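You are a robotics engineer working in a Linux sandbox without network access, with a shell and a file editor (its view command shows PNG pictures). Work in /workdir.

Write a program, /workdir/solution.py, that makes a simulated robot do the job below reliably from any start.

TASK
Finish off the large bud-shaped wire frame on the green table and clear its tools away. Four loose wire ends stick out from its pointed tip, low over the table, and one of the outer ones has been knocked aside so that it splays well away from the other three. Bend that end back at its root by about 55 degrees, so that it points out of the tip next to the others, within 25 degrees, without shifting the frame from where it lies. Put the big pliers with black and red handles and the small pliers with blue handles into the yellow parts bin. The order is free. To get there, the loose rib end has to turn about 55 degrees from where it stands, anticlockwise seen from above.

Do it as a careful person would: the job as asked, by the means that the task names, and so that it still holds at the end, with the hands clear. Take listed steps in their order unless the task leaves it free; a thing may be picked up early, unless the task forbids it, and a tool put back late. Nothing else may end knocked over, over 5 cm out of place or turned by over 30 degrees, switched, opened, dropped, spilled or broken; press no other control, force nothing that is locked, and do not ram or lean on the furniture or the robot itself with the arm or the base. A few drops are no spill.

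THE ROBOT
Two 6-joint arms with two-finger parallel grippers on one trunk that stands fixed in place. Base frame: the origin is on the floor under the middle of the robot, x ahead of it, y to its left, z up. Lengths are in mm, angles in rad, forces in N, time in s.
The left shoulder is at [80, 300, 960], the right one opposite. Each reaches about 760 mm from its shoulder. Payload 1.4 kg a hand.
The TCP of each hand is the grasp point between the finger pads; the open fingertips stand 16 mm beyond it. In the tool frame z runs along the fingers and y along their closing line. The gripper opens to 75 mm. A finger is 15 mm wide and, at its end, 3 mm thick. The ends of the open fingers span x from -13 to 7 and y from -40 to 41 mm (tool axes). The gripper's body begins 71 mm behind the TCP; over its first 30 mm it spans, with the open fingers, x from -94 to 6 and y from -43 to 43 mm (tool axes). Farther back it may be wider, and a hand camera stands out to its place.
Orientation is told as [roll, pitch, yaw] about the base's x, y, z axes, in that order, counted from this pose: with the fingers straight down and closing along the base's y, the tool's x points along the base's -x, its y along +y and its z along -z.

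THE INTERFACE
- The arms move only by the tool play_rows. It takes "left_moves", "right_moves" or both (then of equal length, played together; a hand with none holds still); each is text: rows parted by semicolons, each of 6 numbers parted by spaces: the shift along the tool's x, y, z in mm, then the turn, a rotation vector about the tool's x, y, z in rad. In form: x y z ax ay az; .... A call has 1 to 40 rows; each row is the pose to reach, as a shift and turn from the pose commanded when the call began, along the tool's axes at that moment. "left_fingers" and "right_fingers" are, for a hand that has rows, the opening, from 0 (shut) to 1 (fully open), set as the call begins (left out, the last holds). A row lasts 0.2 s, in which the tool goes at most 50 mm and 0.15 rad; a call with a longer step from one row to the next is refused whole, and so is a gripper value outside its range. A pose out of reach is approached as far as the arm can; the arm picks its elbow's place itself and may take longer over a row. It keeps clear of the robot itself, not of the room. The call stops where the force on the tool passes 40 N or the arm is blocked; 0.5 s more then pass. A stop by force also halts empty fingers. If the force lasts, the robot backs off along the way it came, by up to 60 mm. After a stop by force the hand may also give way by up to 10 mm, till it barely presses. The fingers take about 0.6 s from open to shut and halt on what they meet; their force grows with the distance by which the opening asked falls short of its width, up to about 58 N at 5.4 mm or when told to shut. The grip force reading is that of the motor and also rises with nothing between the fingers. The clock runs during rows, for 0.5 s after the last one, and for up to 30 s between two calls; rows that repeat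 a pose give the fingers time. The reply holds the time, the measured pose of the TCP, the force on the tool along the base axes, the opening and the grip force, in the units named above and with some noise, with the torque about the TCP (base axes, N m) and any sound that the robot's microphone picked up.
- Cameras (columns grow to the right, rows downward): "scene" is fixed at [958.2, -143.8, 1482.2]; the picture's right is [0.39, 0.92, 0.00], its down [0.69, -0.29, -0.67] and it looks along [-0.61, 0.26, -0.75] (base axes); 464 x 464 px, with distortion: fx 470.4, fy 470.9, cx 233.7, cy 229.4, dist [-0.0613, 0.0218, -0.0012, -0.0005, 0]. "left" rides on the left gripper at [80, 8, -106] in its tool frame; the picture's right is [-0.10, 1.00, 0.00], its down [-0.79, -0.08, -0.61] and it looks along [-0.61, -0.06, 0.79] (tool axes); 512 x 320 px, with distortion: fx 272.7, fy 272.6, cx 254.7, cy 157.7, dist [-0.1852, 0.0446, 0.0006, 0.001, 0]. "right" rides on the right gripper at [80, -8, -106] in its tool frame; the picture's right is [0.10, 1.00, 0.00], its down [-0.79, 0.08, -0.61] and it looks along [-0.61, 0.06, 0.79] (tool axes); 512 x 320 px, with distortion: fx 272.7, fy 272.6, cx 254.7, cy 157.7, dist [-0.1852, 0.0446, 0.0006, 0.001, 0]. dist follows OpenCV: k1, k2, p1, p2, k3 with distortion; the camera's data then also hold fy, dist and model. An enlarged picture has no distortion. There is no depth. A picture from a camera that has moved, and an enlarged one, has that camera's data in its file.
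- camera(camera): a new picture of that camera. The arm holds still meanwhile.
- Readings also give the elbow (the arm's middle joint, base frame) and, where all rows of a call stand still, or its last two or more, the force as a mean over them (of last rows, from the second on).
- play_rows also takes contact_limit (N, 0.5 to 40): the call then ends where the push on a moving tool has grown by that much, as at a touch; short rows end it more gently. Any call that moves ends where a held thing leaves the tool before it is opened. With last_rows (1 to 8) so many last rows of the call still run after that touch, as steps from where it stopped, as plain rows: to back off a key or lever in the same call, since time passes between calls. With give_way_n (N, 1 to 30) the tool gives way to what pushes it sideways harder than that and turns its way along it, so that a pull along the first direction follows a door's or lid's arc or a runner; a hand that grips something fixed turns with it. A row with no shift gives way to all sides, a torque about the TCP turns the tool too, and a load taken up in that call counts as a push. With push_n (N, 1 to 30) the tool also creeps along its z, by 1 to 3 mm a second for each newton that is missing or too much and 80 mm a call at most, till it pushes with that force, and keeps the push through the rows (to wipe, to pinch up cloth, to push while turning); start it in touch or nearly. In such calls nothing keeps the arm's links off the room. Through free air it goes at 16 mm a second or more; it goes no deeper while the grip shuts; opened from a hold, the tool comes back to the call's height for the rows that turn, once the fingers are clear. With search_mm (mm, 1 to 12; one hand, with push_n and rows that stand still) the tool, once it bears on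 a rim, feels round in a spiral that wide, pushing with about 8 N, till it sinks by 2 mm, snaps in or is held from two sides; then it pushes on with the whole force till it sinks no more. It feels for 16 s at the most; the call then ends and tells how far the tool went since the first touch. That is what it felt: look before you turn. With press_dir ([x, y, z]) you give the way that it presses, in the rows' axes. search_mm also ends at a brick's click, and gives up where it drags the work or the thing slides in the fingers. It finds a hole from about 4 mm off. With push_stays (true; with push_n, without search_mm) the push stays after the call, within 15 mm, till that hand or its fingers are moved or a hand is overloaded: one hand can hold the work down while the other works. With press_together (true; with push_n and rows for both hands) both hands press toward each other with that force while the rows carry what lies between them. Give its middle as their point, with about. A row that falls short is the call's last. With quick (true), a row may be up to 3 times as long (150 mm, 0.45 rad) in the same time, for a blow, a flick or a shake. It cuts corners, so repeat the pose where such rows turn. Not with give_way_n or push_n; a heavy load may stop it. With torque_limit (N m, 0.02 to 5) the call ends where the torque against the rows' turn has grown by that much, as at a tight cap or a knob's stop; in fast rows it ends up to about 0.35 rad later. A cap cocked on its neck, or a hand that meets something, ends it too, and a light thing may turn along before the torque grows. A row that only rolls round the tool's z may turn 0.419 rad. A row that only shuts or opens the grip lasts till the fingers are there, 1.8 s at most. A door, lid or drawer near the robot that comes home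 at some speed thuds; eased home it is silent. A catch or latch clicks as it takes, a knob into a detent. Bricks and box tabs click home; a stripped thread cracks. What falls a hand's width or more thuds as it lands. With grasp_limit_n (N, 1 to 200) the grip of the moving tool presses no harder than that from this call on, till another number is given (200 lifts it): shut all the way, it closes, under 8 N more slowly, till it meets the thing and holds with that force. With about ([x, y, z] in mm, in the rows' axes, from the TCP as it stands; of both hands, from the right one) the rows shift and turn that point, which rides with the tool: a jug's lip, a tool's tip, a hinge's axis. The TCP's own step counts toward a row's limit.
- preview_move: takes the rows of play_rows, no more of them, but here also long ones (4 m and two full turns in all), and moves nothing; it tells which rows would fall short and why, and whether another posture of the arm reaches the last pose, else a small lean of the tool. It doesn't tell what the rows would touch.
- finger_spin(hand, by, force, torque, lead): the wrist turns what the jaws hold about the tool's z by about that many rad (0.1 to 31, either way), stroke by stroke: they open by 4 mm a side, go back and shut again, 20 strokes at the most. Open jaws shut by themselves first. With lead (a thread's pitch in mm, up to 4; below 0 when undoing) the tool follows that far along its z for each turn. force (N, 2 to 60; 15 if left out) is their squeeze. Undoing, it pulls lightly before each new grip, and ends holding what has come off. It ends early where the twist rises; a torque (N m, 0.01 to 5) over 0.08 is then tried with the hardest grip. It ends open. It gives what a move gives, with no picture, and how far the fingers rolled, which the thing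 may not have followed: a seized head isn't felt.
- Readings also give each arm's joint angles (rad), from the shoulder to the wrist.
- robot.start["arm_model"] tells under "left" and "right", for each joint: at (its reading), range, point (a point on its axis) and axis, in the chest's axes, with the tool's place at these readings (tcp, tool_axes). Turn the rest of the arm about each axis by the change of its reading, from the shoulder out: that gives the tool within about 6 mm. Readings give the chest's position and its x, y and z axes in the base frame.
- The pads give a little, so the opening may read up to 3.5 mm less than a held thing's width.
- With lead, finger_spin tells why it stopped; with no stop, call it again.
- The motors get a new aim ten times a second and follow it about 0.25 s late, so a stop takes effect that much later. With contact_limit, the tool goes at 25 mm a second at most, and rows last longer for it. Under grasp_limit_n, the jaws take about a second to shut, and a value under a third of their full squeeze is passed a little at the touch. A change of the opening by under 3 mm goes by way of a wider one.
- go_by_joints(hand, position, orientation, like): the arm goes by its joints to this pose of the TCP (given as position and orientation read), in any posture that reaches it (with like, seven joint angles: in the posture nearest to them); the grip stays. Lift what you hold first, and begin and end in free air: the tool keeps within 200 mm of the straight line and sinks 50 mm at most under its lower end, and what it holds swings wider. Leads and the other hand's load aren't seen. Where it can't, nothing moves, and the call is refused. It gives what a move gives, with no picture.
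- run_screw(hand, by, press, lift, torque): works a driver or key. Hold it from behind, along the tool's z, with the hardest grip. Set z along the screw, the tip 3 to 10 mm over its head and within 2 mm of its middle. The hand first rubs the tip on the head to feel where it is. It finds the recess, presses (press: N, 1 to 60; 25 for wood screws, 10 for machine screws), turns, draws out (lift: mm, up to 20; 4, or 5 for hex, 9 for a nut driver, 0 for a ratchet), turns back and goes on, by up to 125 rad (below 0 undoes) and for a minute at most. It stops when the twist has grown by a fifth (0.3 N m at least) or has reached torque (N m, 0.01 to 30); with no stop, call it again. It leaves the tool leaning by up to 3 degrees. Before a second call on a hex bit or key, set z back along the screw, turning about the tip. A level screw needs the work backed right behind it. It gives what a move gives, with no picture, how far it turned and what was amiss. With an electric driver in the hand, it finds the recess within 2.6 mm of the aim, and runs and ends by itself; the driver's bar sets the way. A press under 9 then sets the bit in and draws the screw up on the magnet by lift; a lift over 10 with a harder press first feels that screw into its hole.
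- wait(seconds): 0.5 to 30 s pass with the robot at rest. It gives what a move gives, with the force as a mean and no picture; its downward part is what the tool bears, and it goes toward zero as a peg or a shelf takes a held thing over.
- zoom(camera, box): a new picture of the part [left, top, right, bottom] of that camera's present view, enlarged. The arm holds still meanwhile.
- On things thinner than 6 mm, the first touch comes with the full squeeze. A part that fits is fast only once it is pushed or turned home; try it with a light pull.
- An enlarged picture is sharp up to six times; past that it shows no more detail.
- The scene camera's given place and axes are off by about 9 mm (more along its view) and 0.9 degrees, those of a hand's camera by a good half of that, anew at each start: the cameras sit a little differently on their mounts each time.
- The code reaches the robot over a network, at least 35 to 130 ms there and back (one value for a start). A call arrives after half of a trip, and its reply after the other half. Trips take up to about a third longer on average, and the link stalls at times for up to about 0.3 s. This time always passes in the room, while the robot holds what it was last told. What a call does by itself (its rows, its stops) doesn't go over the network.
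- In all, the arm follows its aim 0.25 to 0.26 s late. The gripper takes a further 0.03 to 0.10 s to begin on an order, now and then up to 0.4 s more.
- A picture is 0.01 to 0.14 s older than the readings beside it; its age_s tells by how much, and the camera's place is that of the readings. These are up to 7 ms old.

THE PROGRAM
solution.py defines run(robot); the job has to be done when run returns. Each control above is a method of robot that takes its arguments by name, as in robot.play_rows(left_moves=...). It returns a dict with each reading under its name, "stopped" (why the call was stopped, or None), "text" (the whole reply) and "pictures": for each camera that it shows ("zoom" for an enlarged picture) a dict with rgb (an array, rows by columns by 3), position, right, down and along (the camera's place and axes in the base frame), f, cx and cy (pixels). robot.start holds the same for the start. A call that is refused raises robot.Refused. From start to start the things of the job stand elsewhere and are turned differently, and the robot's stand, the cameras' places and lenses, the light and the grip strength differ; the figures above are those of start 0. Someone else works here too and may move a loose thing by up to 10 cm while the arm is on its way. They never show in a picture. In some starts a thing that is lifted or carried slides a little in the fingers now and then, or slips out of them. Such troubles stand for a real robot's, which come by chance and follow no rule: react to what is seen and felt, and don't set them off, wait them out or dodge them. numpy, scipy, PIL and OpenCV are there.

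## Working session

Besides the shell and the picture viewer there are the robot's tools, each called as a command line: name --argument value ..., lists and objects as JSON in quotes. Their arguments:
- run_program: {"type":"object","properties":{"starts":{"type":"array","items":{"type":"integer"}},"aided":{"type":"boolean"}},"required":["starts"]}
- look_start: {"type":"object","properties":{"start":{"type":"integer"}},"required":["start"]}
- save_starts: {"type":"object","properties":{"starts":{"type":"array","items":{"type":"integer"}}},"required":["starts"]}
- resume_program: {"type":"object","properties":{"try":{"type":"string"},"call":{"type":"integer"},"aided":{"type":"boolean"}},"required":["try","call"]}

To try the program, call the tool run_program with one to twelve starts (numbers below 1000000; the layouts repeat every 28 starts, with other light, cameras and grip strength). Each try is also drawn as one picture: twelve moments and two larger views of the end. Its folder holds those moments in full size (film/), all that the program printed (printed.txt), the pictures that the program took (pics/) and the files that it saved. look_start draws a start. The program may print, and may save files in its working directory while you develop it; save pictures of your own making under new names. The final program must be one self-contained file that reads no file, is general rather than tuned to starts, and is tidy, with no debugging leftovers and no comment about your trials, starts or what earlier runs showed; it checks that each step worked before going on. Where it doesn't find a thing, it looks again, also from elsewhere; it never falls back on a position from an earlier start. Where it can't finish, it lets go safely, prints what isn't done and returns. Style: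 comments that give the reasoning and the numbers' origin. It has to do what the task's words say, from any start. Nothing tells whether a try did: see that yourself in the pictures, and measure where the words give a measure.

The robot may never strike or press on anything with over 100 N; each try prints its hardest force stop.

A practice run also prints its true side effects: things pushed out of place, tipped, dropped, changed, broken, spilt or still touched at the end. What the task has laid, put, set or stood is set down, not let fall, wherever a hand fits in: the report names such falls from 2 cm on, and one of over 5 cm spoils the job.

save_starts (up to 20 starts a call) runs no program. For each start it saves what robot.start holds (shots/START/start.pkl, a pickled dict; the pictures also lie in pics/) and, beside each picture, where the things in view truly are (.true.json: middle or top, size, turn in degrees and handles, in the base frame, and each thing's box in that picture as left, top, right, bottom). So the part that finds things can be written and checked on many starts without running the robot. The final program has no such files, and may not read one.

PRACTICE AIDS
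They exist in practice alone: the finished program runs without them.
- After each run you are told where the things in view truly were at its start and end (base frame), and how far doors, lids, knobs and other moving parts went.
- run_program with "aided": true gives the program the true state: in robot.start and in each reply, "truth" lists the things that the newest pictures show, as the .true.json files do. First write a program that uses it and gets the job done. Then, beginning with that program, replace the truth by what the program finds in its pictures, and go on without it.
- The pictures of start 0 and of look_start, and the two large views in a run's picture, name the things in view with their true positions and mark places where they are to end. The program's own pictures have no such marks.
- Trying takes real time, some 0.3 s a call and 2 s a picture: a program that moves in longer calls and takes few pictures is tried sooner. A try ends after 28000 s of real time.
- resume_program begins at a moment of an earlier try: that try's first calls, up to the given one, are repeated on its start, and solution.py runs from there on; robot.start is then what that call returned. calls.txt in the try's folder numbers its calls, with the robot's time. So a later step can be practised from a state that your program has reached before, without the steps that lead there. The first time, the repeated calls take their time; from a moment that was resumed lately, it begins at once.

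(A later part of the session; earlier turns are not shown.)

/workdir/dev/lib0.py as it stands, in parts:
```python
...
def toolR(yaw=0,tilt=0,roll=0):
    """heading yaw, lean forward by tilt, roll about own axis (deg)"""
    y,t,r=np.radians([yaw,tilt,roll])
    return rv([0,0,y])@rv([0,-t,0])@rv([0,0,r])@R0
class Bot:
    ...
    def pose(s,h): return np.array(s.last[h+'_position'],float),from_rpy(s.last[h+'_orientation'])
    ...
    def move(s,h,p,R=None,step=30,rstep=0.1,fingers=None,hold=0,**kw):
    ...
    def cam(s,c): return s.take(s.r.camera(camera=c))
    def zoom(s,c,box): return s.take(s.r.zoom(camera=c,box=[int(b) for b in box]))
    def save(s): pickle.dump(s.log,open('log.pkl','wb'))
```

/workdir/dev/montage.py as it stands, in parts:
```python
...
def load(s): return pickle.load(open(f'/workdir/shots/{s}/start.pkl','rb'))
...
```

View /workdir/viz/a.png

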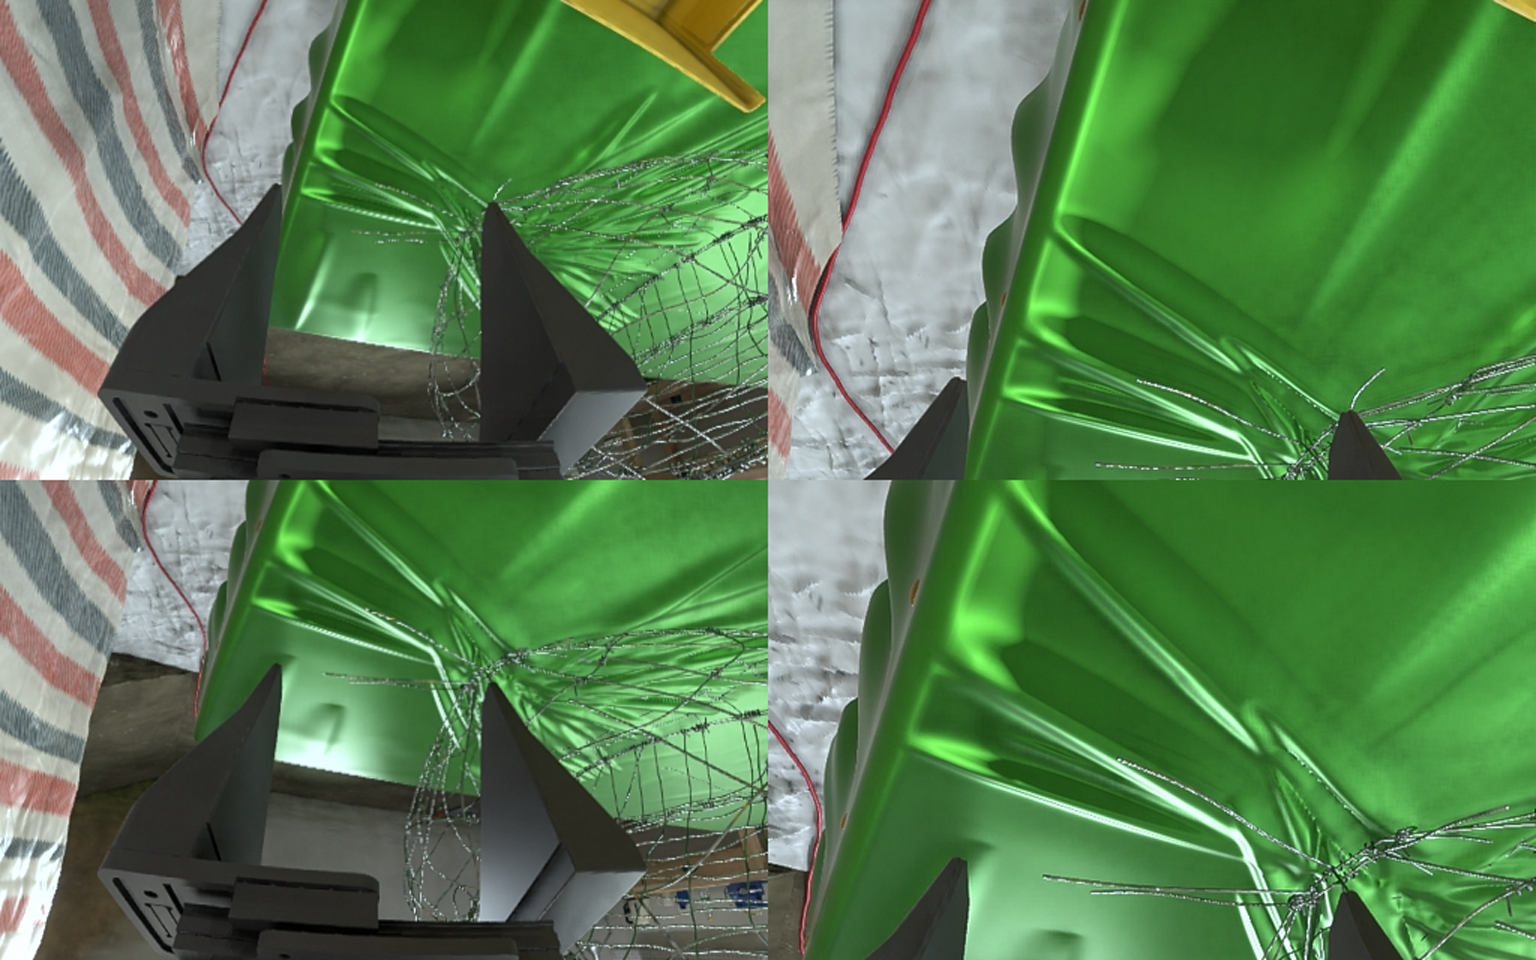

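View /workdir/viz/b.png

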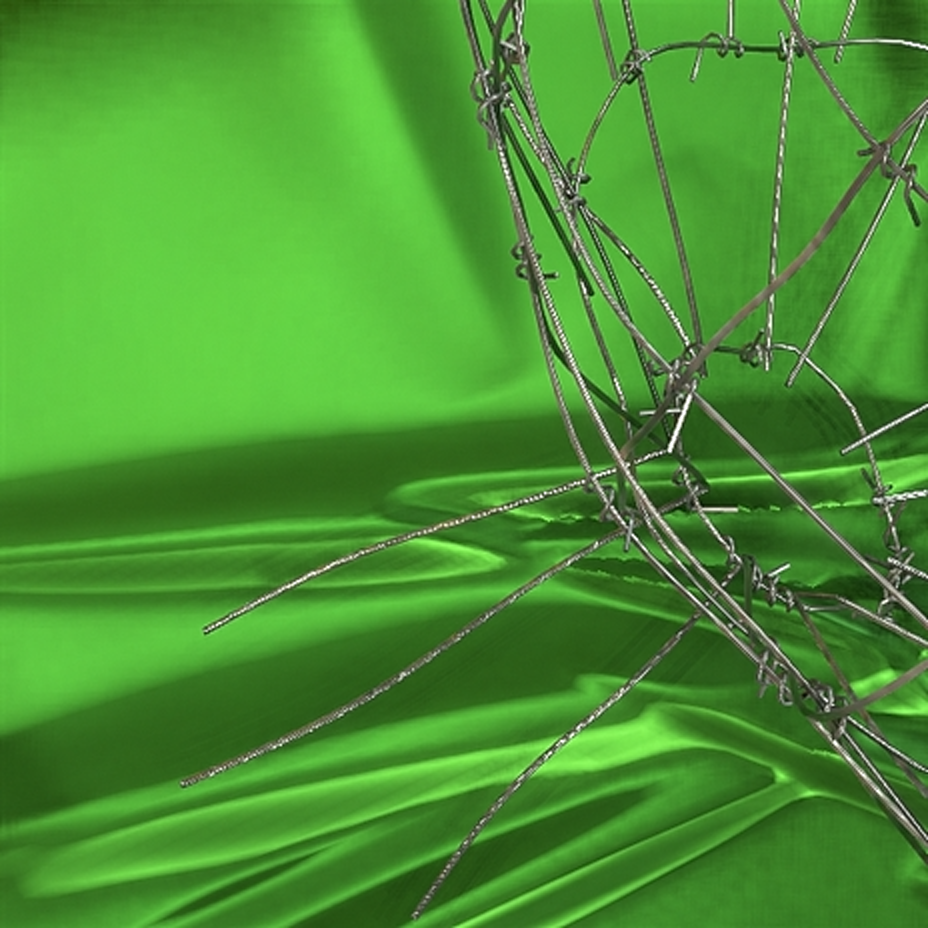

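```bash
cd /workdir; cat > dev/tab3.py <<'E'
import json,pickle,numpy as np
for s in range(32):
    T={}
    for c in ['scene','left','right']:
        for t in json.load(open(f'/workdir/shots/{s}/pics/000_{c}.true.json'))['things']:
            T[(t['name'],tuple(t.get('centre',t.get('top'))))]=t
    F=[t for t in T.values() if t['name']=='large wire frame']
    M=[t for t in T.values() if t['name']=='thick wooden mandrel']
    if F: c=np.array(F[0]['centre'])
    elif M: c=np.array(M[0]['centre'])+[196,-396,90]
    else: continue
    print(s,bool(F),c[:2],[ (k[0][14:17],tuple(int(x) for x in np.array(k[1])-c*[1,1,0])) for k in sorted(T) if k[0].startswith('loose')])
E
python3 dev/tab3.py; python3 -c "
import pickle
L=pickle.load(open('/workdir/runs/005_start0/log.pkl','rb'))
for r in L: print(list(r.get('pictures',{})), len(r.get('truth',[])), [t for t in r.get('truth',[]) if t['name']=='loose rib end'][:1])
print(L[8]['truth'])
"
```

```text
0 True [681.  84.] [('mid', (3, -207, 756)), ('mid', (28, -209, 771)), ('mid', (48, -194, 761)), ('tip', (1, -244, 752)), ('tip', (36, -251, 777)), ('tip', (61, -226, 760))]
1 True [736.  84.] []
3 True [688.  34.] []
4 True [656. 136.] [('tip', (-59, -173, 782))]
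5 True [680.  34.] []
6 True [744.  84.] []
8 True [606. 111.] [('tip', (-59, -173, 782))]
9 True [656. 246.] []
10 False [683.  34.] [('mid', (2, -207, 756)), ('tip', (0, -244, 752)), ('tip', (35, -251, 777))]
11 True [706. 184.] [('mid', (3, -207, 756)), ('tip', (1, -244, 752))]
13 True [578.  84.] [('mid', (-34, -164, 770))]
14 True [687.  84.] []
16 True [606.  49.] []
17 True [706.  60.] [('mid', (28, -209, 771)), ('tip', (36, -251, 777)), ('tip', (61, -226, 760))]
18 True [685.  34.] []
19 True [656. 110.] [('mid', (3, -207, 756)), ('mid', (28, -209, 771)), ('tip', (1, -244, 752)), ('tip', (36, -251, 777)), ('tip', (61, -226, 760))]
20 True [656.  64.] []
21 True [606. 131.] [('mid', (28, -209, 771)), ('tip', (36, -251, 777)), ('tip', (61, -226, 760))]
24 True [742.  34.] []
25 True [606.  60.] [('tip', (-59, -173, 782))]
26 True [724.  84.] []
27 True [638. 134.] [('mid', (3, -207, 756)), ('mid', (28, -209, 771)), ('mid', (48, -194, 761)), ('tip', (1, -244, 752)), ('tip', (36, -251, 777))]
28 True [681.  84.] [('tip', (-59, -173, 782))]
29 True [736.  84.] []
31 True [688.  34.] [('mid', (28, -209, 771)), ('tip', (36, -251, 777))]
['zoom'] 16 [{'name': 'loose rib end', 'centre': [667.0, -72.0, 760.0], 'moves': 'turns', 'axis': [-0.45, 0.11, -0.89], 'pivot': [675.0, -71.0, 756.0], 'now': 55.0, 'shut_open': [0.0, 178.0]}]
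[] 16 [{'name': 'loose rib end', 'centre': [667.0, -72.0, 760.0], 'moves': 'turns', 'axis': [-0.45, 0.11, -0.89], 'pivot': [675.0, -71.0, 756.0], 'now': 55.0, 'shut_open': [0.0, 178.0]}]
[] 16 [{'name': 'loose rib end', 'centre': [667.0, -72.0, 760.0], 'moves': 'turns', 'axis': [-0.45, 0.11, -0.89], 'pivot': [675.0, -71.0, 756.0], 'now': 55.0, 'shut_open': [0.0, 178.0]}]
['right'] 16 [{'name': 'loose rib end', 'centre': [667.0, -72.0, 760.0], 'moves': 'turns', 'axis': [-0.45, 0.11, -0.89], 'pivot': [675.0, -71.0, 756.0], 'now': 55.0, 'shut_open': [0.0, 178.0]}]
[] 16 [{'name': 'loose rib end', 'centre': [667.0, -72.0, 760.0], 'moves': 'turns', 'axis': [-0.45, 0.11, -0.89], 'pivot': [675.0, -71.0, 756.0], 'now': 55.0, 'shut_open': [0.0, 178.0]}]
['right'] 16 [{'name': 'loose rib end', 'centre': [667.0, -72.0, 760.0], 'moves': 'turns', 'axis': [-0.45, 0.11, -0.89], 'pivot': [675.0, -71.0, 756.0], 'now': 55.0, 'shut_open': [0.0, 178.0]}]
['zoom'] 16 [{'name': 'loose rib end', 'centre': [687.0, -93.0, 759.0], 'moves': 'turns', 'axis': [-0.85, 0.09, -0.52], 'pivot': [688.0, -82.0, 759.0], 'now': -0.0, 'shut_open': [0.0, 178.0]}]
[] 16 [{'name': 'loose rib end', 'centre': [687.0, -93.0, 759.0], 'moves': 'turns', 'axis': [-0.85, 0.09, -0.52], 'pivot': [688.0, -82.0, 759.0], 'now': -0.0, 'shut_open': [0.0, 178.0]}]
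['right'] 16 [{'name': 'loose rib end', 'centre': [687.0, -93.0, 759.0], 'moves': 'turns', 'axis': [-0.85, 0.09, -0.52], 'pivot': [688.0, -82.0, 759.0], 'now': -0.0, 'shut_open': [0.0, 178.0]}]
['zoom'] 16 [{'name': 'loose rib end', 'centre': [667.0, -72.0, 760.0], 'moves': 'turns', 'axis': [-0.45, 0.11, -0.89], 'pivot': [675.0, -71.0, 756.0], 'now': 55.0, 'shut_open': [0.0, 178.0]}]
['scene'] 16 [{'name': 'loose rib end', 'centre': [667.0, -72.0, 760.0], 'moves': 'turns', 'axis': [-0.45, 0.11, -0.89], 'pivot': [675.0, -71.0, 756.0], 'now': 55.0, 'shut_open': [0.0, 178.0]}]
[{'name': 'combination pliers', 'centre': [385.0, 214.0, 728.0], 'size': [210.0, 48.0, 19.0], 'yaw': -71.0, 'tilt': 0, 'foot_top_z': [719.0, 738.0]}, {'name': 'small blue pliers', 'centre': [426.0, 388.0, 727.0], 'size': [168.0, 39.0, 15.0], 'yaw': -159.0, 'tilt': 0, 'foot_top_z': [719.0, 734.0]}, {'name': 'loose rib end tip', 'centre': [682.0, -160.0, 752.0], 'moves': 'turns', 'axis': [-0.85, 0.09, -0.52], 'pivot': [682.0, -141.0, 754.0], 'now': -0.0, 'shut_open': [0.0, 178.0]}, {'name': 'loose rib end tip', 'centre': [717.0, -167.0, 777.0], 'moves': 'turns', 'axis': [-0.98, -0.19, -0.07], 'pivot': [714.0, -146.0, 774.0], 'now': -0.0, 'shut_open': [0.0, 178.0]}, {'name': 'loose rib end tip', 'centre': [622.0, -89.0, 782.0], 'moves': 'turns', 'axis': [-0.45, 0.11, -0.89], 'pivot': [635.0, -86.0, 776.0], 'now': -0.0, 'shut_open': [0.0, 178.0]}, {'name': 'loose rib end middle', 'centre': [684.0, -123.0, 756.0], 'moves': 'turns', 'axis': [-0.52, -0.03, 0.85], 'pivot': [687.0, -104.0, 758.0], 'now': -0.0, 'shut_open': [0.0, 178.0]}, {'name': 'loose rib end middle', 'centre': [709.0, -125.0, 771.0], 'moves': 'turns', 'axis': [-0.09, 0.11, 0.99], 'pivot': [703.0, -103.0, 768.0], 'now': -0.0, 'shut_open': [0.0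, 178.0]}, {'name': 'loose rib end middle', 'centre': [647.0, -80.0, 770.0], 'moves': 'turns', 'axis': [-0.3, 0.92, 0.27], 'pivot': [660.0, -74.0, 763.0], 'now': -0.0, 'shut_open': [0.0, 178.0]}, {'name': 'loose rib end', 'centre': [687.0, -93.0, 759.0], 'moves': 'turns', 'axis': [-0.85, 0.09, -0.52], 'pivot': [688.0, -82.0, 759.0], 'now': -0.0, 'shut_open': [0.0, 178.0]}, {'name': 'loose rib end', 'centre': [701.0, -91.0, 766.0], 'moves': 'turns', 'axis': [-0.98, -0.19, -0.07], 'pivot': [700.0, -79.0, 764.0], 'now': -0.0, 'shut_open': [0.0, 178.0]}, {'name': 'loose rib end tip', 'centre': [742.0, -142.0, 760.0], 'moves': 'turns', 'axis': [-0.78, -0.37, 0.51], 'pivot': [735.0, -127.0, 761.0], 'now': -0.0, 'shut_open': [0.0, 178.0]}, {'name': 'pliers handle', 'centre': [404.0, 236.0, 728.0], 'moves': 'turns', 'axis': [0.0, 0.0, -1.0], 'pivot': [410.0, 169.0, 728.0], 'now': 1.0, 'shut_open': [0.0, 32.0]}, {'name': 'loose rib end middle', 'centre': [729.0, -110.0, 761.0], 'moves': 'turns', 'axis': [0.49, 0.14, 0.86], 'pivot': [723.0, -94.0, 762.0], 'now': 0.0, 'shut_open': [0.0, 178.0]}, {'name': 'pliers handle', 'centre': [444.0, 368.0, 726.0], 'moves': 'turns', 'axis': [0.0, 0.0, -1.0], 'pivot': [391.0, 366.0, 727.0], 'now': 6.0, 'shut_open': [0.0, 32.0]}, {'name': 'thick wooden mandrel', 'centre': [485.0, 480.0, 780.0], 'size': [40.0, 40.0, 120.0], 'yaw': -180.0, 'tilt': 0, 'foot_top_z': [720.0, 840.0]}, {'name': 'parts bin', 'centre': [395.0, -140.0, 782.0], 'size': [150.0, 235.0, 125.0], 'yaw': -180.0, 'tilt': 0, 'foot_top_z': [720.0, 845.0], 'handles': [[395.0, -26.0, 785.0]]}]
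```

```bash
cd /workdir; cat >> dev/lib0.py <<'E'
class Kin:
    def __init__(s,start,h):
        m=start['arm_model'][h]; k=[0,1,3,4,5,6]
        s.at=np.array(m['at'])[k]; s.lo,s.hi=np.array(m['range'])[k].T
        c=np.array(start['chest position'])
        s.pt=np.array(m['point'])[k]+c; s.ax=np.array(m['axis'])[k]; s.ax/=np.linalg.norm(s.ax,axis=1)[:,None]
        s.tcp=np.array(m['tcp'])+c; u,_,vt=np.linalg.svd(np.array(m['tool_axes']).T); s.R=u@vt
    def fk(s,q):
        R=np.eye(3); t=np.zeros(3); P=[];A=[]
        for i in range(6):
            P.append(R@s.pt[i]+t); A.append(R@s.ax[i])
            Ri=cv2.Rodrigues(s.ax[i]*(q[i]-s.at[i]))[0]
            t=R@(s.pt[i]-Ri@s.pt[i])+t; R=R@Ri
        return R@s.tcp+t,R@s.R,np.array(P),np.array(A)
    def ik(s,p,R,q=None,margin=0.05):
        q=s.at.copy() if q is None else q.copy()
        for it in range(60):
            p1,R1,P,A=s.fk(q)
            e=np.r_[p-p1,200*cv2.Rodrigues(R@R1.T)[0].ravel()]
            if np.linalg.norm(e)<0.3: return q
            J=np.vstack([np.cross(A,p1-P).T,200*A.T])
            dq=np.linalg.solve(J.T@J+25*np.eye(6),J.T@e)
            dq*=min(1,0.4/np.abs(dq).max())
            q=np.clip(q+dq,s.lo+margin,s.hi-margin)
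        return None
def proj(c,P):
    P=np.atleast_2d(P)-c['position']; z=P@c['along']; x=P@c['right']/z; y=P@c['down']/z
    if 'dist' in c:
        k1,k2,p1,p2,k3=c['dist']; r=x*x+y*y; g=1+k1*r+k2*r*r+k3*r**3
        x,y=x*g+2*p1*x*y+p2*(r+2*x*x), y*g+p1*(r+2*y*y)+2*p2*x*y
    return np.stack([c['f']*x+c['cx'],c.get('fy',c['f'])*y+c['cy']],1)
E
cat > dev/reach.py <<'E'
import sys; sys.path.insert(0,'/workdir/dev')
from lib0 import *
st=pickle.load(open('/workdir/shots/0/start.pkl','rb'))
K=Kin(st,'right')
print('max radial reach of TCP from base axis; rows z, columns tilt')
for roll in (0,60,90,110):
  print('roll',roll,[-10,0,10,20,30,40,50,60,70])
  for z in (725,760,800,850,900,950,1000,1050):
    out=[]
    for tilt in (-10,0,10,20,30,40,50,60,70):
        ok=[r for r in range(150,790,10) if K.ik(np.array([60+r,-300,z]),toolR(0,tilt,roll)) is not None]
        out.append('%d-%d'%(min(ok),max(ok)) if ok else '-')
    print(z,out)
  if roll==60: pass
E
time python3 dev/reach.py
```

```text
max radial reach of TCP from base axis; rows z, columns tilt
roll 0 [-10, 0, 10, 20, 30, 40, 50, 60, 70]
725 ['150-450', '150-490', '150-530', '160-570', '200-610', '240-650', '270-690', '360-710', '450-730']
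760 ['150-440', '150-490', '150-530', '150-570', '200-610', '240-650', '280-690', '330-720', '430-740']
800 ['150-440', '150-480', '150-520', '150-570', '170-610', '230-650', '270-690', '310-720', '380-740']
850 ['150-420', '150-470', '150-510', '150-560', '150-600', '150-640', '240-680', '300-720', '330-740']
900 ['150-380', '150-440', '150-500', '150-540', '150-590', '150-630', '150-670', '190-710', '310-740']
950 ['150-320', '150-400', '150-470', '150-520', '150-560', '150-610', '150-660', '170-700', '210-730']
1000 ['-', '150-330', '150-420', '150-490', '150-540', '150-590', '150-630', '150-680', '180-720']
1050 ['-', '-', '180-330', '150-440', '150-500', '150-550', '150-610', '150-650', '150-700']
roll 60 [-10, 0, 10, 20, 30, 40, 50, 60, 70]
725 ['150-470', '150-510', '150-550', '180-590', '220-630', '250-670', '300-700', '380-720', '470-730']
760 ['150-460', '150-510', '150-550', '170-590', '220-630', '250-670', '280-700', '350-720', '450-740']
800 ['150-460', '150-500', '150-540', '150-590', '200-630', '250-670', '290-700', '310-730', '410-750']
850 ['150-430', '150-490', '150-530', '150-580', '150-620', '190-660', '260-700', '310-730', '340-750']
900 ['150-400', '150-460', '150-520', '150-560', '150-610', '150-650', '150-690', '150-720', '330-750']
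950 ['150-340', '150-420', '150-490', '150-540', '150-590', '150-630', '150-670', '150-710', '150-740']
1000 ['-', '150-350', '150-450', '150-510', '150-560', '150-610', '150-660', '150-700', '160-730']
1050 ['-', '-', '190-360', '150-470', '150-530', '150-580', '150-630', '150-670', '160-710']
roll 90 [-10, 0, 10, 20, 30, 40, 50, 60, 70]
725 ['150-490', '150-530', '160-570', '200-610', '230-650', '260-680', '320-710', '410-730', '150-730']
760 ['150-480', '150-530', '150-570', '190-610', '230-650', '270-680', '290-710', '380-730', '470-740']
800 ['150-480', '150-520', '150-570', '170-610', '220-650', '270-680', '300-710', '340-740', '440-750']
850 ['150-450', '150-510', '150-560', '150-600', '150-640', '230-680', '290-710', '320-740', '380-760']
900 ['150-420', '150-490', '150-540', '150-580', '150-630', '150-670', '150-710', '300-730', '340-760']
950 ['150-350', '150-440', '150-510', '150-560', '150-610', '150-650', '150-690', '150-730', '150-750']
1000 ['-', '160-370', '150-470', '150-540', '150-590', '150-630', '150-680', '150-710', '160-740']
1050 ['-', '-', '200-390', '150-500', '150-560', '150-610', '150-650', '160-690', '160-730']
roll 110 [-10, 0, 10, 20, 30, 40, 50, 60, 70]
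725 ['150-500', '150-550', '170-590', '210-630', '240-660', '260-690', '340-720', '420-730', '150-730']
760 ['150-500', '150-540', '160-590', '210-630', '250-660', '280-700', '310-720', '400-740', '150-740']
800 ['150-490', '150-540', '150-580', '190-620', '240-660', '280-700', '310-720', '360-740', '460-750']
850 ['150-470', '150-530', '150-570', '150-610', '170-660', '260-690', '300-720', '330-750', '400-760']
900 ['150-430', '150-500', '150-560', '150-600', '150-640', '150-680', '150-720', '320-740', '350-760']
950 ['150-360', '150-460', '150-530', '150-580', '150-630', '150-670', '150-710', '150-740', '150-760']
1000 ['-', '180-380', '150-490', '150-560', '150-600', '150-650', '150-690', '160-720', '170-750']
1050 ['-', '-', '210-410', '160-510', '150-570', '150-620', '150-670', '160-710', '170-740']
real	0m56.605s
user	0m56.658s
sys	0m0.064s
```

```bash
cd /workdir; cat > dev/e2.py <<'E'
def run(robot):
    b=Bot(robot); b.log.append({k:v for k,v in robot.start.items() if k!='text'})
    T={t['name']:t for t in robot.start['truth']}
    if 'large wire frame' in T: C=np.array(T['large wire frame']['centre'])
    else: C=np.array(T['thick wooden mandrel']['centre'])+[196,-396,90]
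    sc=robot.start['pictures']['scene']
    g=np.random.default_rng(0).normal(size=(500,3)); g/=np.linalg.norm(g,axis=1)[:,None]
    P=np.vstack([C+g*[235,215,170],[C+[0,-270,-110]],[C+[70,-250,-110]]])
    uv=proj(sc,P); lo=np.clip(uv.min(0),0,463); hi=np.clip(uv.max(0),0,463)
    w=max(hi-lo)/3
    for i in range(int(np.ceil((hi[0]-lo[0])/w-.01))):
        for j in range(int(np.ceil((hi[1]-lo[1])/w-.01))):
            x=min(lo[0]+i*w,463-w); y=min(lo[1]+j*w,463-w)
            b.zoom('scene',[x,y,x+w,y+w])
    K=Kin(robot.start,'right')
    tip=C+[0,-180,-110]
    p,R=b.pose('right')
    b.move('right',[360,-300,max(950,p[2])],toolR(0,10))
    for off in ([-250,-130,180],[-150,-230,150],[-170,-130,120],[-70,-230,110]):
        p=tip+off; d=p-[60,-300,0]; hd=np.degrees(np.arctan2(d[1],d[0])); want=np.degrees(np.arctan2(-off[1],-off[0]))
        for tilt in range(0,50,5):
            R=toolR(hd,tilt,want-hd)
            if K.ik(p,R,margin=0.12) is not None: break
        else: continue
        b.move('right',p,R,hold=2)
        c=b.cam('right')['pictures']['right']
        u,v=proj(c,tip)[0]; u=np.clip(u,128,384); v=np.clip(v,80,240)
        b.zoom('right',[u-128,v-80,u+128,v+80])
    b.save()
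E
cat dev/lib0.py dev/e2.py > solution.py
```

```text
(no output)
```

run_program --starts '[0,1,3,4,11,14,16,19,25,27]' --aided true

```text
start 0: the program ran to its end; ended at 11 s after 22 calls; force stops 0; side effects: none; picture: runs/006_start0/film.png
truly, at the start (base frame, mm): combination pliers middle [385.0, 214.0, 728.0], turned -71.0 degrees; scrap tray top [395.0, -140.0, 724.0], turned -180.0 degrees; small blue pliers middle [426.0, 388.0, 727.0], turned -159.0 degrees; pliers handle middle [404.0, 236.0, 728.0], turned to 1.0 degrees (shut 0.0, open 32.0); pliers handle middle [444.0, 368.0, 726.0], turned to 6.0 degrees (shut 0.0, open 32.0); parts bin middle [395.0, -140.0, 782.0], turned -180.0 degrees; thick wooden mandrel middle [485.0, 480.0, 780.0], turned -180.0 degrees; upright wire end tip middle [636.0, 513.0, 879.0], turned to -0.0 degrees (shut 0.0, open 178.0); loose rib end tip middle [682.0, -160.0, 752.0], turned to -0.0 degrees (shut 0.0, open 178.0); large wire frame middle [681.0, 84.0, 870.0], turned -180.0 degrees; loose rib end middle middle [684.0, -123.0, 756.0], turned to -0.0 degrees (shut 0.0, open 178.0); loose rib end tip middle [717.0, -167.0, 777.0], turned to -0.0 degrees (shut 0.0, open 178.0); loose rib end middle middle [709.0, -125.0, 771.0], turned to -0.0 degrees (shut 0.0, open 178.0); small started wire frame middle [615.0, 600.0, 770.0], turned 180.0 degrees; loose rib end tip middle [742.0, -142.0, 760.0], turned to -0.0 degrees (shut 0.0, open 178.0); loose rib end middle middle [729.0, -110.0, 761.0], turned to 0.0 degrees (shut 0.0, open 178.0)
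truly, at the end (base frame, mm): loose rib end middle [667.0, -72.0, 760.0], turned to 55.0 degrees (shut 0.0, open 178.0); combination pliers middle [385.0, 214.0, 728.0], turned -71.0 degrees; small blue pliers middle [426.0, 388.0, 727.0], turned -159.0 degrees; pliers handle middle [404.0, 236.0, 728.0], turned to 1.0 degrees (shut 0.0, open 32.0); pliers handle middle [444.0, 368.0, 726.0], turned to 6.0 degrees (shut 0.0, open 32.0); loose rib end tip middle [717.0, -167.0, 777.0], turned to -0.0 degrees (shut 0.0, open 178.0); loose rib end tip middle [682.0, -160.0, 752.0], turned to -0.0 degrees (shut 0.0, open 178.0); thick wooden mandrel middle [485.0, 480.0, 780.0], turned -180.0 degrees; loose rib end middle middle [684.0, -123.0, 756.0], turned to -0.0 degrees (shut 0.0, open 178.0); loose rib end middle middle [709.0, -125.0, 771.0], turned to -0.0 degrees (shut 0.0, open 178.0); loose rib end tip middle [622.0, -89.0, 782.0], turned to -0.0 degrees (shut 0.0, open 178.0); loose rib end tip middle [742.0, -142.0, 760.0], turned to -0.0 degrees (shut 0.0, open 178.0); loose rib end middle middle [647.0, -80.0, 770.0], turned to -0.0 degrees (shut 0.0, open 178.0); loose rib end middle middle [729.0, -110.0, 761.0], turned to 0.0 degrees (shut 0.0, open 178.0); loose rib end middle [687.0, -93.0, 759.0], turned to -0.0 degrees (shut 0.0, open 178.0); loose rib end middle [701.0, -91.0, 766.0], turned to -0.0 degrees (shut 0.0, open 178.0)
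truly, parts that move: pliers handle turns from 0 (shut) to 32 (open) degrees: 1 at the start, 1 to 1 on the way, 1 at the end; pliers handle turns from 0 (shut) to 32 (open) degrees: 6 at the start, 6 to 6 on the way, 6 at the end; upright wire end tip turns from 0 (shut) to 178 (open) degrees: -0 at the start, -0 to -0 on the way, -0 at the end; loose rib end tip turns from 0 (shut) to 178 (open) degrees: -0 at the start, -0 to -0 on the way, -0 at the end; loose rib end middle turns from 0 (shut) to 178 (open) degrees: -0 at the start, -0 to -0 on the way, -0 at the end; loose rib end tip turns from 0 (shut) to 178 (open) degrees: -0 at the start, -0 to -0 on the way, -0 at the end; loose rib end middle turns from 0 (shut) to 178 (open) degrees: -0 at the start, -0 to -0 on the way, -0 at the end; loose rib end tip turns from 0 (shut) to 178 (open) degrees: -0 at the start, -0 to -0 on the way, -0 at the end
move right [ 360 -300  950] got [ 363.9 -300.   950. ] err [3.9 0.  0. ] [ 0.2 -0.1  0.1] F [4.5, -1.0, 1.3] None []
move right [ 431. -226.  940.] got [ 425.7 -226.9  940.9] err [-5.3 -0.9  0.9] [ 0.   0.  -0.9] F [-1.8, -1.2, -0.6] None []
move right [ 531. -326.  910.] got [ 533.2 -323.4  911.2] err [2.2 2.6 1.2] [-0.3 -0.1  0.6] F [-6.7, 0.4, -1.9] None []
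move right [ 511. -226.  880.] got [ 510.  -228.5  873.9] err [-1.  -2.5 -6.1] [-0.3  0.7  0.2] F [8.1, 1.6, 0.2] None []
move right [ 611. -326.  870.] got [ 611.4 -323.2  879.7] err [0.4 2.8 9.7] [ 0.  -0.8 -0.2] F [-7.1, 0.0, -1.2] None []

start 1: the program ran to its end; ended at 13 s after 22 calls; force stops 0; side effects: none; picture: runs/006_start1/film.png
truly, at the start (base frame, mm): combination pliers middle [411.0, 172.0, 728.0], turned -104.0 degrees; scrap tray top [418.0, -160.0, 724.0], turned 1.0 degrees; small blue pliers middle [505.0, 388.0, 727.0], turned -165.0 degrees; parts bin middle [418.0, -160.0, 782.0], turned 1.0 degrees; pliers handle middle [439.0, 179.0, 728.0], turned to 1.0 degrees (shut 0.0, open 32.0); pliers handle middle [521.0, 366.0, 726.0], turned to 6.0 degrees (shut 0.0, open 32.0); thick wooden mandrel middle [540.0, 480.0, 780.0], turned -180.0 degrees; upright wire end tip middle [583.0, 579.0, 876.0], turned to -0.0 degrees (shut 0.0, open 178.0); upright wire end middle middle [585.0, 580.0, 849.0], turned to -0.0 degrees (shut 0.0, open 178.0); upright wire end tip middle [691.0, 513.0, 879.0], turned to -0.0 degrees (shut 0.0, open 178.0); large wire frame middle [736.0, 84.0, 870.0], turned -180.0 degrees; red lamp cord middle [148.0, -549.0, 1093.0]; small started wire frame middle [670.0, 600.0, 770.0], turned 180.0 degrees
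truly, at the end (base frame, mm): loose rib end middle [722.0, -72.0, 760.0], turned to 55.0 degrees (shut 0.0, open 178.0); combination pliers middle [411.0, 172.0, 728.0], turned -104.0 degrees; small blue pliers middle [505.0, 388.0, 727.0], turned -165.0 degrees; pliers handle middle [439.0, 179.0, 728.0], turned to 1.0 degrees (shut 0.0, open 32.0); loose rib end tip middle [772.0, -167.0, 777.0], turned to -0.0 degrees (shut 0.0, open 178.0); pliers handle middle [521.0, 366.0, 726.0], turned to 6.0 degrees (shut 0.0, open 32.0); loose rib end tip middle [737.0, -160.0, 752.0], turned to -0.0 degrees (shut 0.0, open 178.0); loose rib end middle middle [764.0, -125.0, 771.0], turned to -0.0 degrees (shut 0.0, open 178.0); loose rib end middle middle [739.0, -123.0, 756.0], turned to -0.0 degrees (shut 0.0, open 178.0); loose rib end tip middle [797.0, -142.0, 760.0], turned to -0.0 degrees (shut 0.0, open 178.0); loose rib end tip middle [677.0, -89.0, 782.0], turned to -0.0 degrees (shut 0.0, open 178.0); thick wooden mandrel middle [540.0, 480.0, 780.0], turned -180.0 degrees; loose rib end middle middle [784.0, -110.0, 761.0], turned to 0.0 degrees (shut 0.0, open 178.0); loose rib end middle middle [702.0, -80.0, 770.0], turned to -0.0 degrees (shut 0.0, open 178.0); loose rib end middle [742.0, -93.0, 759.0], turned to -0.0 degrees (shut 0.0, open 178.0); loose rib end middle [756.0, -91.0, 766.0], turned to -0.0 degrees (shut 0.0, open 178.0)
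truly, parts that move: pliers handle turns from 0 (shut) to 32 (open) degrees: 1 at the start, 1 to 1 on the way, 1 at the end; pliers handle turns from 0 (shut) to 32 (open) degrees: 6 at the start, 6 to 6 on the way, 6 at the end; upright wire end tip turns from 0 (shut) to 178 (open) degrees: -0 at the start, -0 to -0 on the way, -0 at the end; upright wire end middle turns from 0 (shut) to 178 (open) degrees: -0 at the start, -0 to -0 on the way, -0 at the end; upright wire end tip turns from 0 (shut) to 178 (open) degrees: -0 at the start, -0 to -0 on the way, -0 at the end; loose rib end tip turns from 0 (shut) to 178 (open) degrees: -0 at the start, -0 to -0 on the way, -0 at the end; loose rib end turns from 0 (shut) to 178 (open) degrees: 55 at the start, 55 to 55 on the way, 55 at the end; loose rib end tip turns from 0 (shut) to 178 (open) degrees: -0 at the start, -0 to -0 on the way, -0 at the end
move right [ 360 -300  950] got [ 361.8 -300.2  949.7] err [ 1.8 -0.2 -0.3] [-0.2 -0.1 -0. ] F [4.9, 0.0, 0.8] None []
move right [ 486. -226.  940.] got [ 484.  -227.4  944.3] err [-2.  -1.4  4.3] [ 0.1 -0.4 -0.3] F [-7.2, -1.6, -1.5] None []
move right [ 586. -326.  910.] got [ 583.  -323.1  908.2] err [-3.   2.9 -1.8] [-0.1  0.6  0.1] F [-9.8, 0.6, -2.3] None []
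move right [ 566. -226.  880.] got [ 568.9 -228.9  877.9] err [ 2.9 -2.9 -2.1] [-0.1  0.1  0.3] F [1.4, -0.2, -1.0] None []
move right [ 666. -326.  870.] got [ 663.9 -323.   863.3] err [-2.1  3.  -6.7] [ 0.2  0.9 -0.4] F [-6.0, 0.0, -5.9] None []

start 3: the program ran to its end; ended at 12 s after 22 calls; force stops 0; side effects: none; picture: runs/006_start3/film.png
truly, at the start (base frame, mm): combination pliers middle [364.0, 62.0, 728.0], turned 47.0 degrees; scrap tray top [402.0, -190.0, 724.0], turned -180.0 degrees; small blue pliers middle [425.0, 388.0, 727.0], turned -89.0 degrees; parts bin middle [402.0, -190.0, 782.0], turned -180.0 degrees; thick wooden mandrel middle [492.0, 430.0, 780.0], turned -180.0 degrees; pliers handle middle [450.0, 398.0, 726.0], turned to 6.0 degrees (shut 0.0, open 32.0); upright wire end tip middle [535.0, 529.0, 876.0], turned to -0.0 degrees (shut 0.0, open 178.0); upright wire end middle middle [537.0, 530.0, 849.0], turned to -0.0 degrees (shut 0.0, open 178.0); pliers handle middle [335.0, 69.0, 728.0], turned to 1.0 degrees (shut 0.0, open 32.0); small started wire frame middle [622.0, 550.0, 770.0], turned 180.0 degrees; upright wire end middle [602.0, 634.0, 829.0], turned to -0.0 degrees (shut 0.0, open 178.0); large wire frame middle [688.0, 34.0, 870.0], turned -180.0 degrees; upright wire end middle middle [707.0, 570.0, 852.0], turned to 0.0 degrees (shut 0.0, open 178.0); upright wire end tip middle [709.0, 571.0, 882.0], turned to -0.0 degrees (shut 0.0, open 178.0)
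truly, at the end (base frame, mm): loose rib end middle [674.0, -122.0, 760.0], turned to 55.0 degrees (shut 0.0, open 178.0); combination pliers middle [364.0, 62.0, 728.0], turned 47.0 degrees; small blue pliers middle [425.0, 388.0, 727.0], turned -89.0 degrees; thick wooden mandrel middle [492.0, 430.0, 780.0], turned -180.0 degrees; pliers handle middle [450.0, 398.0, 726.0], turned to 6.0 degrees (shut 0.0, open 32.0); loose rib end tip middle [724.0, -217.0, 777.0], turned to -0.0 degrees (shut 0.0, open 178.0); loose rib end tip middle [689.0, -210.0, 752.0], turned to -0.0 degrees (shut 0.0, open 178.0); loose rib end middle middle [691.0, -173.0, 756.0], turned to -0.0 degrees (shut 0.0, open 178.0); loose rib end middle middle [716.0, -175.0, 771.0], turned to -0.0 degrees (shut 0.0, open 178.0); loose rib end tip middle [629.0, -139.0, 782.0], turned to -0.0 degrees (shut 0.0, open 178.0); loose rib end tip middle [749.0, -192.0, 760.0], turned to -0.0 degrees (shut 0.0, open 178.0); loose rib end middle middle [654.0, -130.0, 770.0], turned to -0.0 degrees (shut 0.0, open 178.0); upright wire end tip middle [535.0, 529.0, 876.0], turned to -0.0 degrees (shut 0.0, open 178.0); loose rib end middle [694.0, -143.0, 759.0], turned to -0.0 degrees (shut 0.0, open 178.0); loose rib end middle middle [736.0, -160.0, 761.0], turned to 0.0 degrees (shut 0.0, open 178.0); loose rib end middle [708.0, -141.0, 766.0], turned to -0.0 degrees (shut 0.0, open 178.0)
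truly, parts that move: pliers handle turns from 0 (shut) to 32 (open) degrees: 6 at the start, 6 to 6 on the way, 6 at the end; upright wire end tip turns from 0 (shut) to 178 (open) degrees: -0 at the start, -0 to -0 on the way, -0 at the end; upright wire end middle turns from 0 (shut) to 178 (open) degrees: -0 at the start, -0 to -0 on the way, -0 at the end; pliers handle turns from 0 (shut) to 32 (open) degrees: 1 at the start, 1 to 1 on the way, 1 at the end; upright wire end turns from 0 (shut) to 178 (open) degrees: -0 at the start, -0 to -0 on the way, -0 at the end; upright wire end middle turns from 0 (shut) to 178 (open) degrees: 0 at the start, 0 to 0 on the way, 0 at the end; upright wire end tip turns from 0 (shut) to 178 (open) degrees: -0 at the start, -0 to -0 on the way, -0 at the end; loose rib end turns from 0 (shut) to 178 (open) degrees: 55 at the start, 55 to 55 on the way, 55 at the end
move right [ 360 -300  950] got [ 361.9 -302.4  948. ] err [ 1.9 -2.4 -2. ] [0.  0.2 0. ] F [2.4, 1.0, 1.5] None []
move right [ 438. -276.  940.] got [ 435.7 -275.5  943.6] err [-2.3  0.5  3.6] [ 0.3 -0.8 -0.8] F [-4.3, -0.5, -1.3] None []
move right [ 538. -376.  910.] got [ 540.4 -373.   913.1] err [2.4 3.  3.1] [-0.3 -0.2  0.8] F [1.4, -0.1, 0.2] None []
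move right [ 518. -276.  880.] got [ 518.  -278.4  877.7] err [ 0.  -2.4 -2.3] [0.1 0.4 0.3] F [-7.4, -0.9, -0.8] None []
move right [ 618. -376.  870.] got [ 615.7 -373.7  871.5] err [-2.3  2.3  1.5] [-0.2 -0.1 -0.4] F [-8.9, 0.8, -1.1] None []

start 4: the program ran to its end; ended at 12 s after 22 calls; force stops 0; side effects: none; picture: runs/006_start4/film.png
truly, at the start (base frame, mm): combination pliers middle [318.0, 185.0, 728.0], turned -86.0 degrees; scrap tray top [370.0, -88.0, 724.0], turned -180.0 degrees; small blue pliers middle [319.0, 415.0, 727.0], turned 83.0 degrees; pliers handle middle [343.0, 201.0, 728.0], turned to 1.0 degrees (shut 0.0, open 32.0); pliers handle middle [293.0, 408.0, 726.0], turned to 6.0 degrees (shut 0.0, open 32.0); parts bin middle [370.0, -88.0, 782.0], turned -180.0 degrees; thick wooden mandrel middle [460.0, 532.0, 780.0], turned -180.0 degrees; large wire frame middle [656.0, 136.0, 870.0], turned -180.0 degrees; upright wire end tip middle [611.0, 565.0, 879.0], turned to -0.0 degrees (shut 0.0, open 178.0); upright wire end middle middle [610.0, 567.0, 851.0], turned to -0.0 degrees (shut 0.0, open 178.0); loose rib end tip middle [597.0, -37.0, 782.0], turned to -0.0 degrees (shut 0.0, open 178.0); small started wire frame middle [590.0, 652.0, 770.0], turned 180.0 degrees; red lamp cord middle [98.0, -549.0, 1093.0]; long hooked wire end middle middle [817.0, 169.0, 955.0], turned to 0.0 degrees (shut 0.0, open 178.0); long hooked wire end tip middle [817.0, 167.0, 963.0], turned to 0.0 degrees (shut 0.0, open 178.0)
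truly, at the end (base frame, mm): loose rib end middle [642.0, -20.0, 760.0], turned to 55.0 degrees (shut 0.0, open 178.0); combination pliers middle [318.0, 185.0, 728.0], turned -86.0 degrees; small blue pliers middle [319.0, 415.0, 727.0], turned 83.0 degrees; pliers handle middle [343.0, 201.0, 728.0], turned to 1.0 degrees (shut 0.0, open 32.0); loose rib end tip middle [692.0, -115.0, 777.0], turned to -0.0 degrees (shut 0.0, open 178.0); loose rib end tip middle [657.0, -108.0, 752.0], turned to -0.0 degrees (shut 0.0, open 178.0); pliers handle middle [293.0, 408.0, 726.0], turned to 6.0 degrees (shut 0.0, open 32.0); loose rib end middle middle [659.0, -71.0, 756.0], turned to -0.0 degrees (shut 0.0, open 178.0); loose rib end middle middle [684.0, -73.0, 771.0], turned to -0.0 degrees (shut 0.0, open 178.0); loose rib end tip middle [717.0, -90.0, 760.0], turned to -0.0 degrees (shut 0.0, open 178.0); loose rib end tip middle [597.0, -37.0, 782.0], turned to -0.0 degrees (shut 0.0, open 178.0); thick wooden mandrel middle [460.0, 532.0, 780.0], turned -180.0 degrees; loose rib end middle middle [622.0, -28.0, 770.0], turned to -0.0 degrees (shut 0.0, open 178.0); loose rib end middle middle [704.0, -58.0, 761.0], turned to 0.0 degrees (shut 0.0, open 178.0); loose rib end middle [662.0, -41.0, 759.0], turned to -0.0 degrees (shut 0.0, open 178.0); loose rib end middle [676.0, -39.0, 766.0], turned to -0.0 degrees (shut 0.0, open 178.0)
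truly, parts that move: pliers handle turns from 0 (shut) to 32 (open) degrees: 1 at the start, 1 to 1 on the way, 1 at the end; pliers handle turns from 0 (shut) to 32 (open) degrees: 6 at the start, 6 to 6 on the way, 6 at the end; upright wire end tip turns from 0 (shut) to 178 (open) degrees: -0 at the start, -0 to -0 on the way, -0 at the end; upright wire end middle turns from 0 (shut) to 178 (open) degrees: -0 at the start, -0 to -0 on the way, -0 at the end; loose rib end tip turns from 0 (shut) to 178 (open) degrees: -0 at the start, -0 to -0 on the way, -0 at the end; long hooked wire end middle turns from 0 (shut) to 178 (open) degrees: 0 at the start, 0 to 0 on the way, 0 at the end; long hooked wire end tip turns from 0 (shut) to 178 (open) degrees: 0 at the start, 0 to 0 on the way, 0 at the end; loose rib end turns from 0 (shut) to 178 (open) degrees: 55 at the start, -0 to 55 on the way, 55 at the end
move right [ 360 -300  950] got [ 363.3 -300.4  949.6] err [ 3.3 -0.4 -0.4] [ 0.3 -0.1  0.2] F [1.3, -0.9, -0.2] None []
move right [ 406. -174.  940.] got [ 404.  -174.1  940.9] err [-2.  -0.1  0.9] [-0.  -0.5 -0.7] F [-4.5, -1.8, -1.2] None []
move right [ 506. -274.  910.] got [ 506.6 -270.2  912.4] err [0.6 3.8 2.4] [-0.3  0.2  0.2] F [-7.8, -0.9, -2.5] None []
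move right [ 486. -174.  880.] got [ 483.7 -177.   880.7] err [-2.3 -3.   0.7] [-0.1  0.2  0.6] F [-8.3, -3.3, -0.4] None []
move right [ 586. -274.  870.] got [ 586.7 -273.7  871.2] err [0.7 0.3 1.2] [-0.2 -0.6 -0.4] F [-1.3, 0.2, 1.3] None []

start 11: the program ran to its end; ended at 11 s after 22 calls; force stops 0; side effects: none; picture: runs/006_start11/film.png
truly, at the start (base frame, mm): combination pliers middle [428.0, 262.0, 728.0], turned -102.0 degrees; scrap tray top [420.0, -39.0, 724.0], turned -180.0 degrees; small blue pliers middle [404.0, 520.0, 727.0], turned 120.0 degrees; pliers handle middle [456.0, 270.0, 728.0], turned to 1.0 degrees (shut 0.0, open 32.0); raised wire end middle middle [596.0, 242.0, 977.0], turned to 0.0 degrees (shut 0.0, open 178.0); raised wire end tip middle [615.0, 257.0, 987.0], turned to -0.0 degrees (shut 0.0, open 178.0); pliers handle middle [387.0, 499.0, 726.0], turned to 6.0 degrees (shut 0.0, open 32.0); parts bin middle [420.0, -39.0, 782.0], turned -180.0 degrees; thick wooden mandrel middle [510.0, 581.0, 780.0], turned -180.0 degrees; large wire frame middle [706.0, 184.0, 870.0], turned -180.0 degrees; red lamp cord middle [148.0, -499.0, 1093.0]; upright wire end tip middle [661.0, 614.0, 879.0], turned to -0.0 degrees (shut 0.0, open 178.0); upright wire end middle middle [660.0, 616.0, 851.0], turned to -0.0 degrees (shut 0.0, open 178.0); loose rib end tip middle [707.0, -60.0, 752.0], turned to -0.0 degrees (shut 0.0, open 178.0); loose rib end middle middle [709.0, -23.0, 756.0], turned to -0.0 degrees (shut 0.0, open 178.0)
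truly, at the end (base frame, mm): loose rib end middle [692.0, 28.0, 760.0], turned to 55.0 degrees (shut 0.0, open 178.0); combination pliers middle [428.0, 262.0, 728.0], turned -102.0 degrees; scrap tray top [420.0, -39.0, 724.0], turned -180.0 degrees; small blue pliers middle [404.0, 520.0, 727.0], turned 120.0 degrees; pliers handle middle [456.0, 270.0, 728.0], turned to 1.0 degrees (shut 0.0, open 32.0); loose rib end tip middle [742.0, -67.0, 777.0], turned to -0.0 degrees (shut 0.0, open 178.0); loose rib end tip middle [707.0, -60.0, 752.0], turned to -0.0 degrees (shut 0.0, open 178.0); raised wire end middle middle [596.0, 242.0, 977.0], turned to 0.0 degrees (shut 0.0, open 178.0); loose rib end middle middle [709.0, -23.0, 756.0], turned to -0.0 degrees (shut 0.0, open 178.0); loose rib end middle middle [734.0, -25.0, 771.0], turned to -0.0 degrees (shut 0.0, open 178.0); raised wire end tip middle [615.0, 257.0, 987.0], turned to -0.0 degrees (shut 0.0, open 178.0); loose rib end tip middle [647.0, 11.0, 782.0], turned to -0.0 degrees (shut 0.0, open 178.0); loose rib end tip middle [767.0, -42.0, 760.0], turned to -0.0 degrees (shut 0.0, open 178.0); pliers handle middle [387.0, 499.0, 726.0], turned to 6.0 degrees (shut 0.0, open 32.0); loose rib end middle middle [672.0, 20.0, 770.0], turned to -0.0 degrees (shut 0.0, open 178.0); loose rib end middle [712.0, 7.0, 759.0], turned to -0.0 degrees (shut 0.0, open 178.0)
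truly, parts that move: pliers handle turns from 0 (shut) to 32 (open) degrees: 1 at the start, 1 to 1 on the way, 1 at the end; raised wire end middle turns from 0 (shut) to 178 (open) degrees: 0 at the start, 0 to 0 on the way, 0 at the end; raised wire end tip turns from 0 (shut) to 178 (open) degrees: -0 at the start, -0 to -0 on the way, -0 at the end; pliers handle turns from 0 (shut) to 32 (open) degrees: 6 at the start, 6 to 6 on the way, 6 at the end; upright wire end tip turns from 0 (shut) to 178 (open) degrees: -0 at the start, -0 to -0 on the way, -0 at the end; upright wire end middle turns from 0 (shut) to 178 (open) degrees: -0 at the start, -0 to -0 on the way, -0 at the end; loose rib end tip turns from 0 (shut) to 178 (open) degrees: -0 at the start, -0 to -0 on the way, -0 at the end; loose rib end middle turns from 0 (shut) to 178 (open) degrees: -0 at the start, -0 to -0 on the way, -0 at the end
move right [ 360 -300  950] got [ 362.4 -300.3  947.7] err [ 2.4 -0.3 -2.3] [ 0.1 -0.   0. ] F [6.0, -0.5, 1.4] None []
move right [ 456. -126.  940.] got [ 454.  -127.2  946.3] err [-2.  -1.2  6.3] [ 0.  -0.4 -0.5] F [-6.1, -3.5, -1.7] None []
move right [ 556. -226.  910.] got [ 557.4 -222.6  912.4] err [1.4 3.4 2.4] [-0.2  0.1  0.1] F [3.0, 1.4, 1.9] None []
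move right [ 536. -126.  880.] got [ 533.9 -128.3  876. ] err [-2.1 -2.3 -4. ] [-0.1  0.3  0.6] F [-3.8, -1.5, 0.6] None []
move right [ 636. -226.  870.] got [ 635.2 -224.1  861.6] err [-0.8  1.9 -8.4] [-0.2  0.7 -0.8] F [7.0, 2.3, 0.5] None []

start 14: the program ran to its end; ended at 11 s after 22 calls; force stops 0; side effects: none; picture: runs/006_start14/film.png
truly, at the start (base frame, mm): combination pliers middle [335.0, 115.0, 728.0], turned 89.0 degrees; scrap tray top [401.0, -140.0, 724.0], turned -180.0 degrees; small blue pliers middle [383.0, 382.0, 727.0], turned -157.0 degrees; pliers handle middle [401.0, 363.0, 726.0], turned to 6.0 degrees (shut 0.0, open 32.0); parts bin middle [401.0, -140.0, 782.0], turned -180.0 degrees; thick wooden mandrel middle [491.0, 480.0, 780.0], turned -180.0 degrees; pliers handle middle [309.0, 101.0, 728.0], turned to 1.0 degrees (shut 0.0, open 32.0); upright wire end middle [537.0, 580.0, 827.0], turned to -0.0 degrees (shut 0.0, open 178.0); upright wire end tip middle [642.0, 513.0, 879.0], turned to -0.0 degrees (shut 0.0, open 178.0); large wire frame middle [687.0, 84.0, 870.0], turned -180.0 degrees; small started wire frame middle [621.0, 600.0, 770.0], turned 180.0 degrees; red lamp cord middle [98.0, -549.0, 1093.0]; upright wire end middle middle [706.0, 620.0, 852.0], turned to 0.0 degrees (shut 0.0, open 178.0); upright wire end tip middle [708.0, 621.0, 882.0], turned to -0.0 degrees (shut 0.0, open 178.0)
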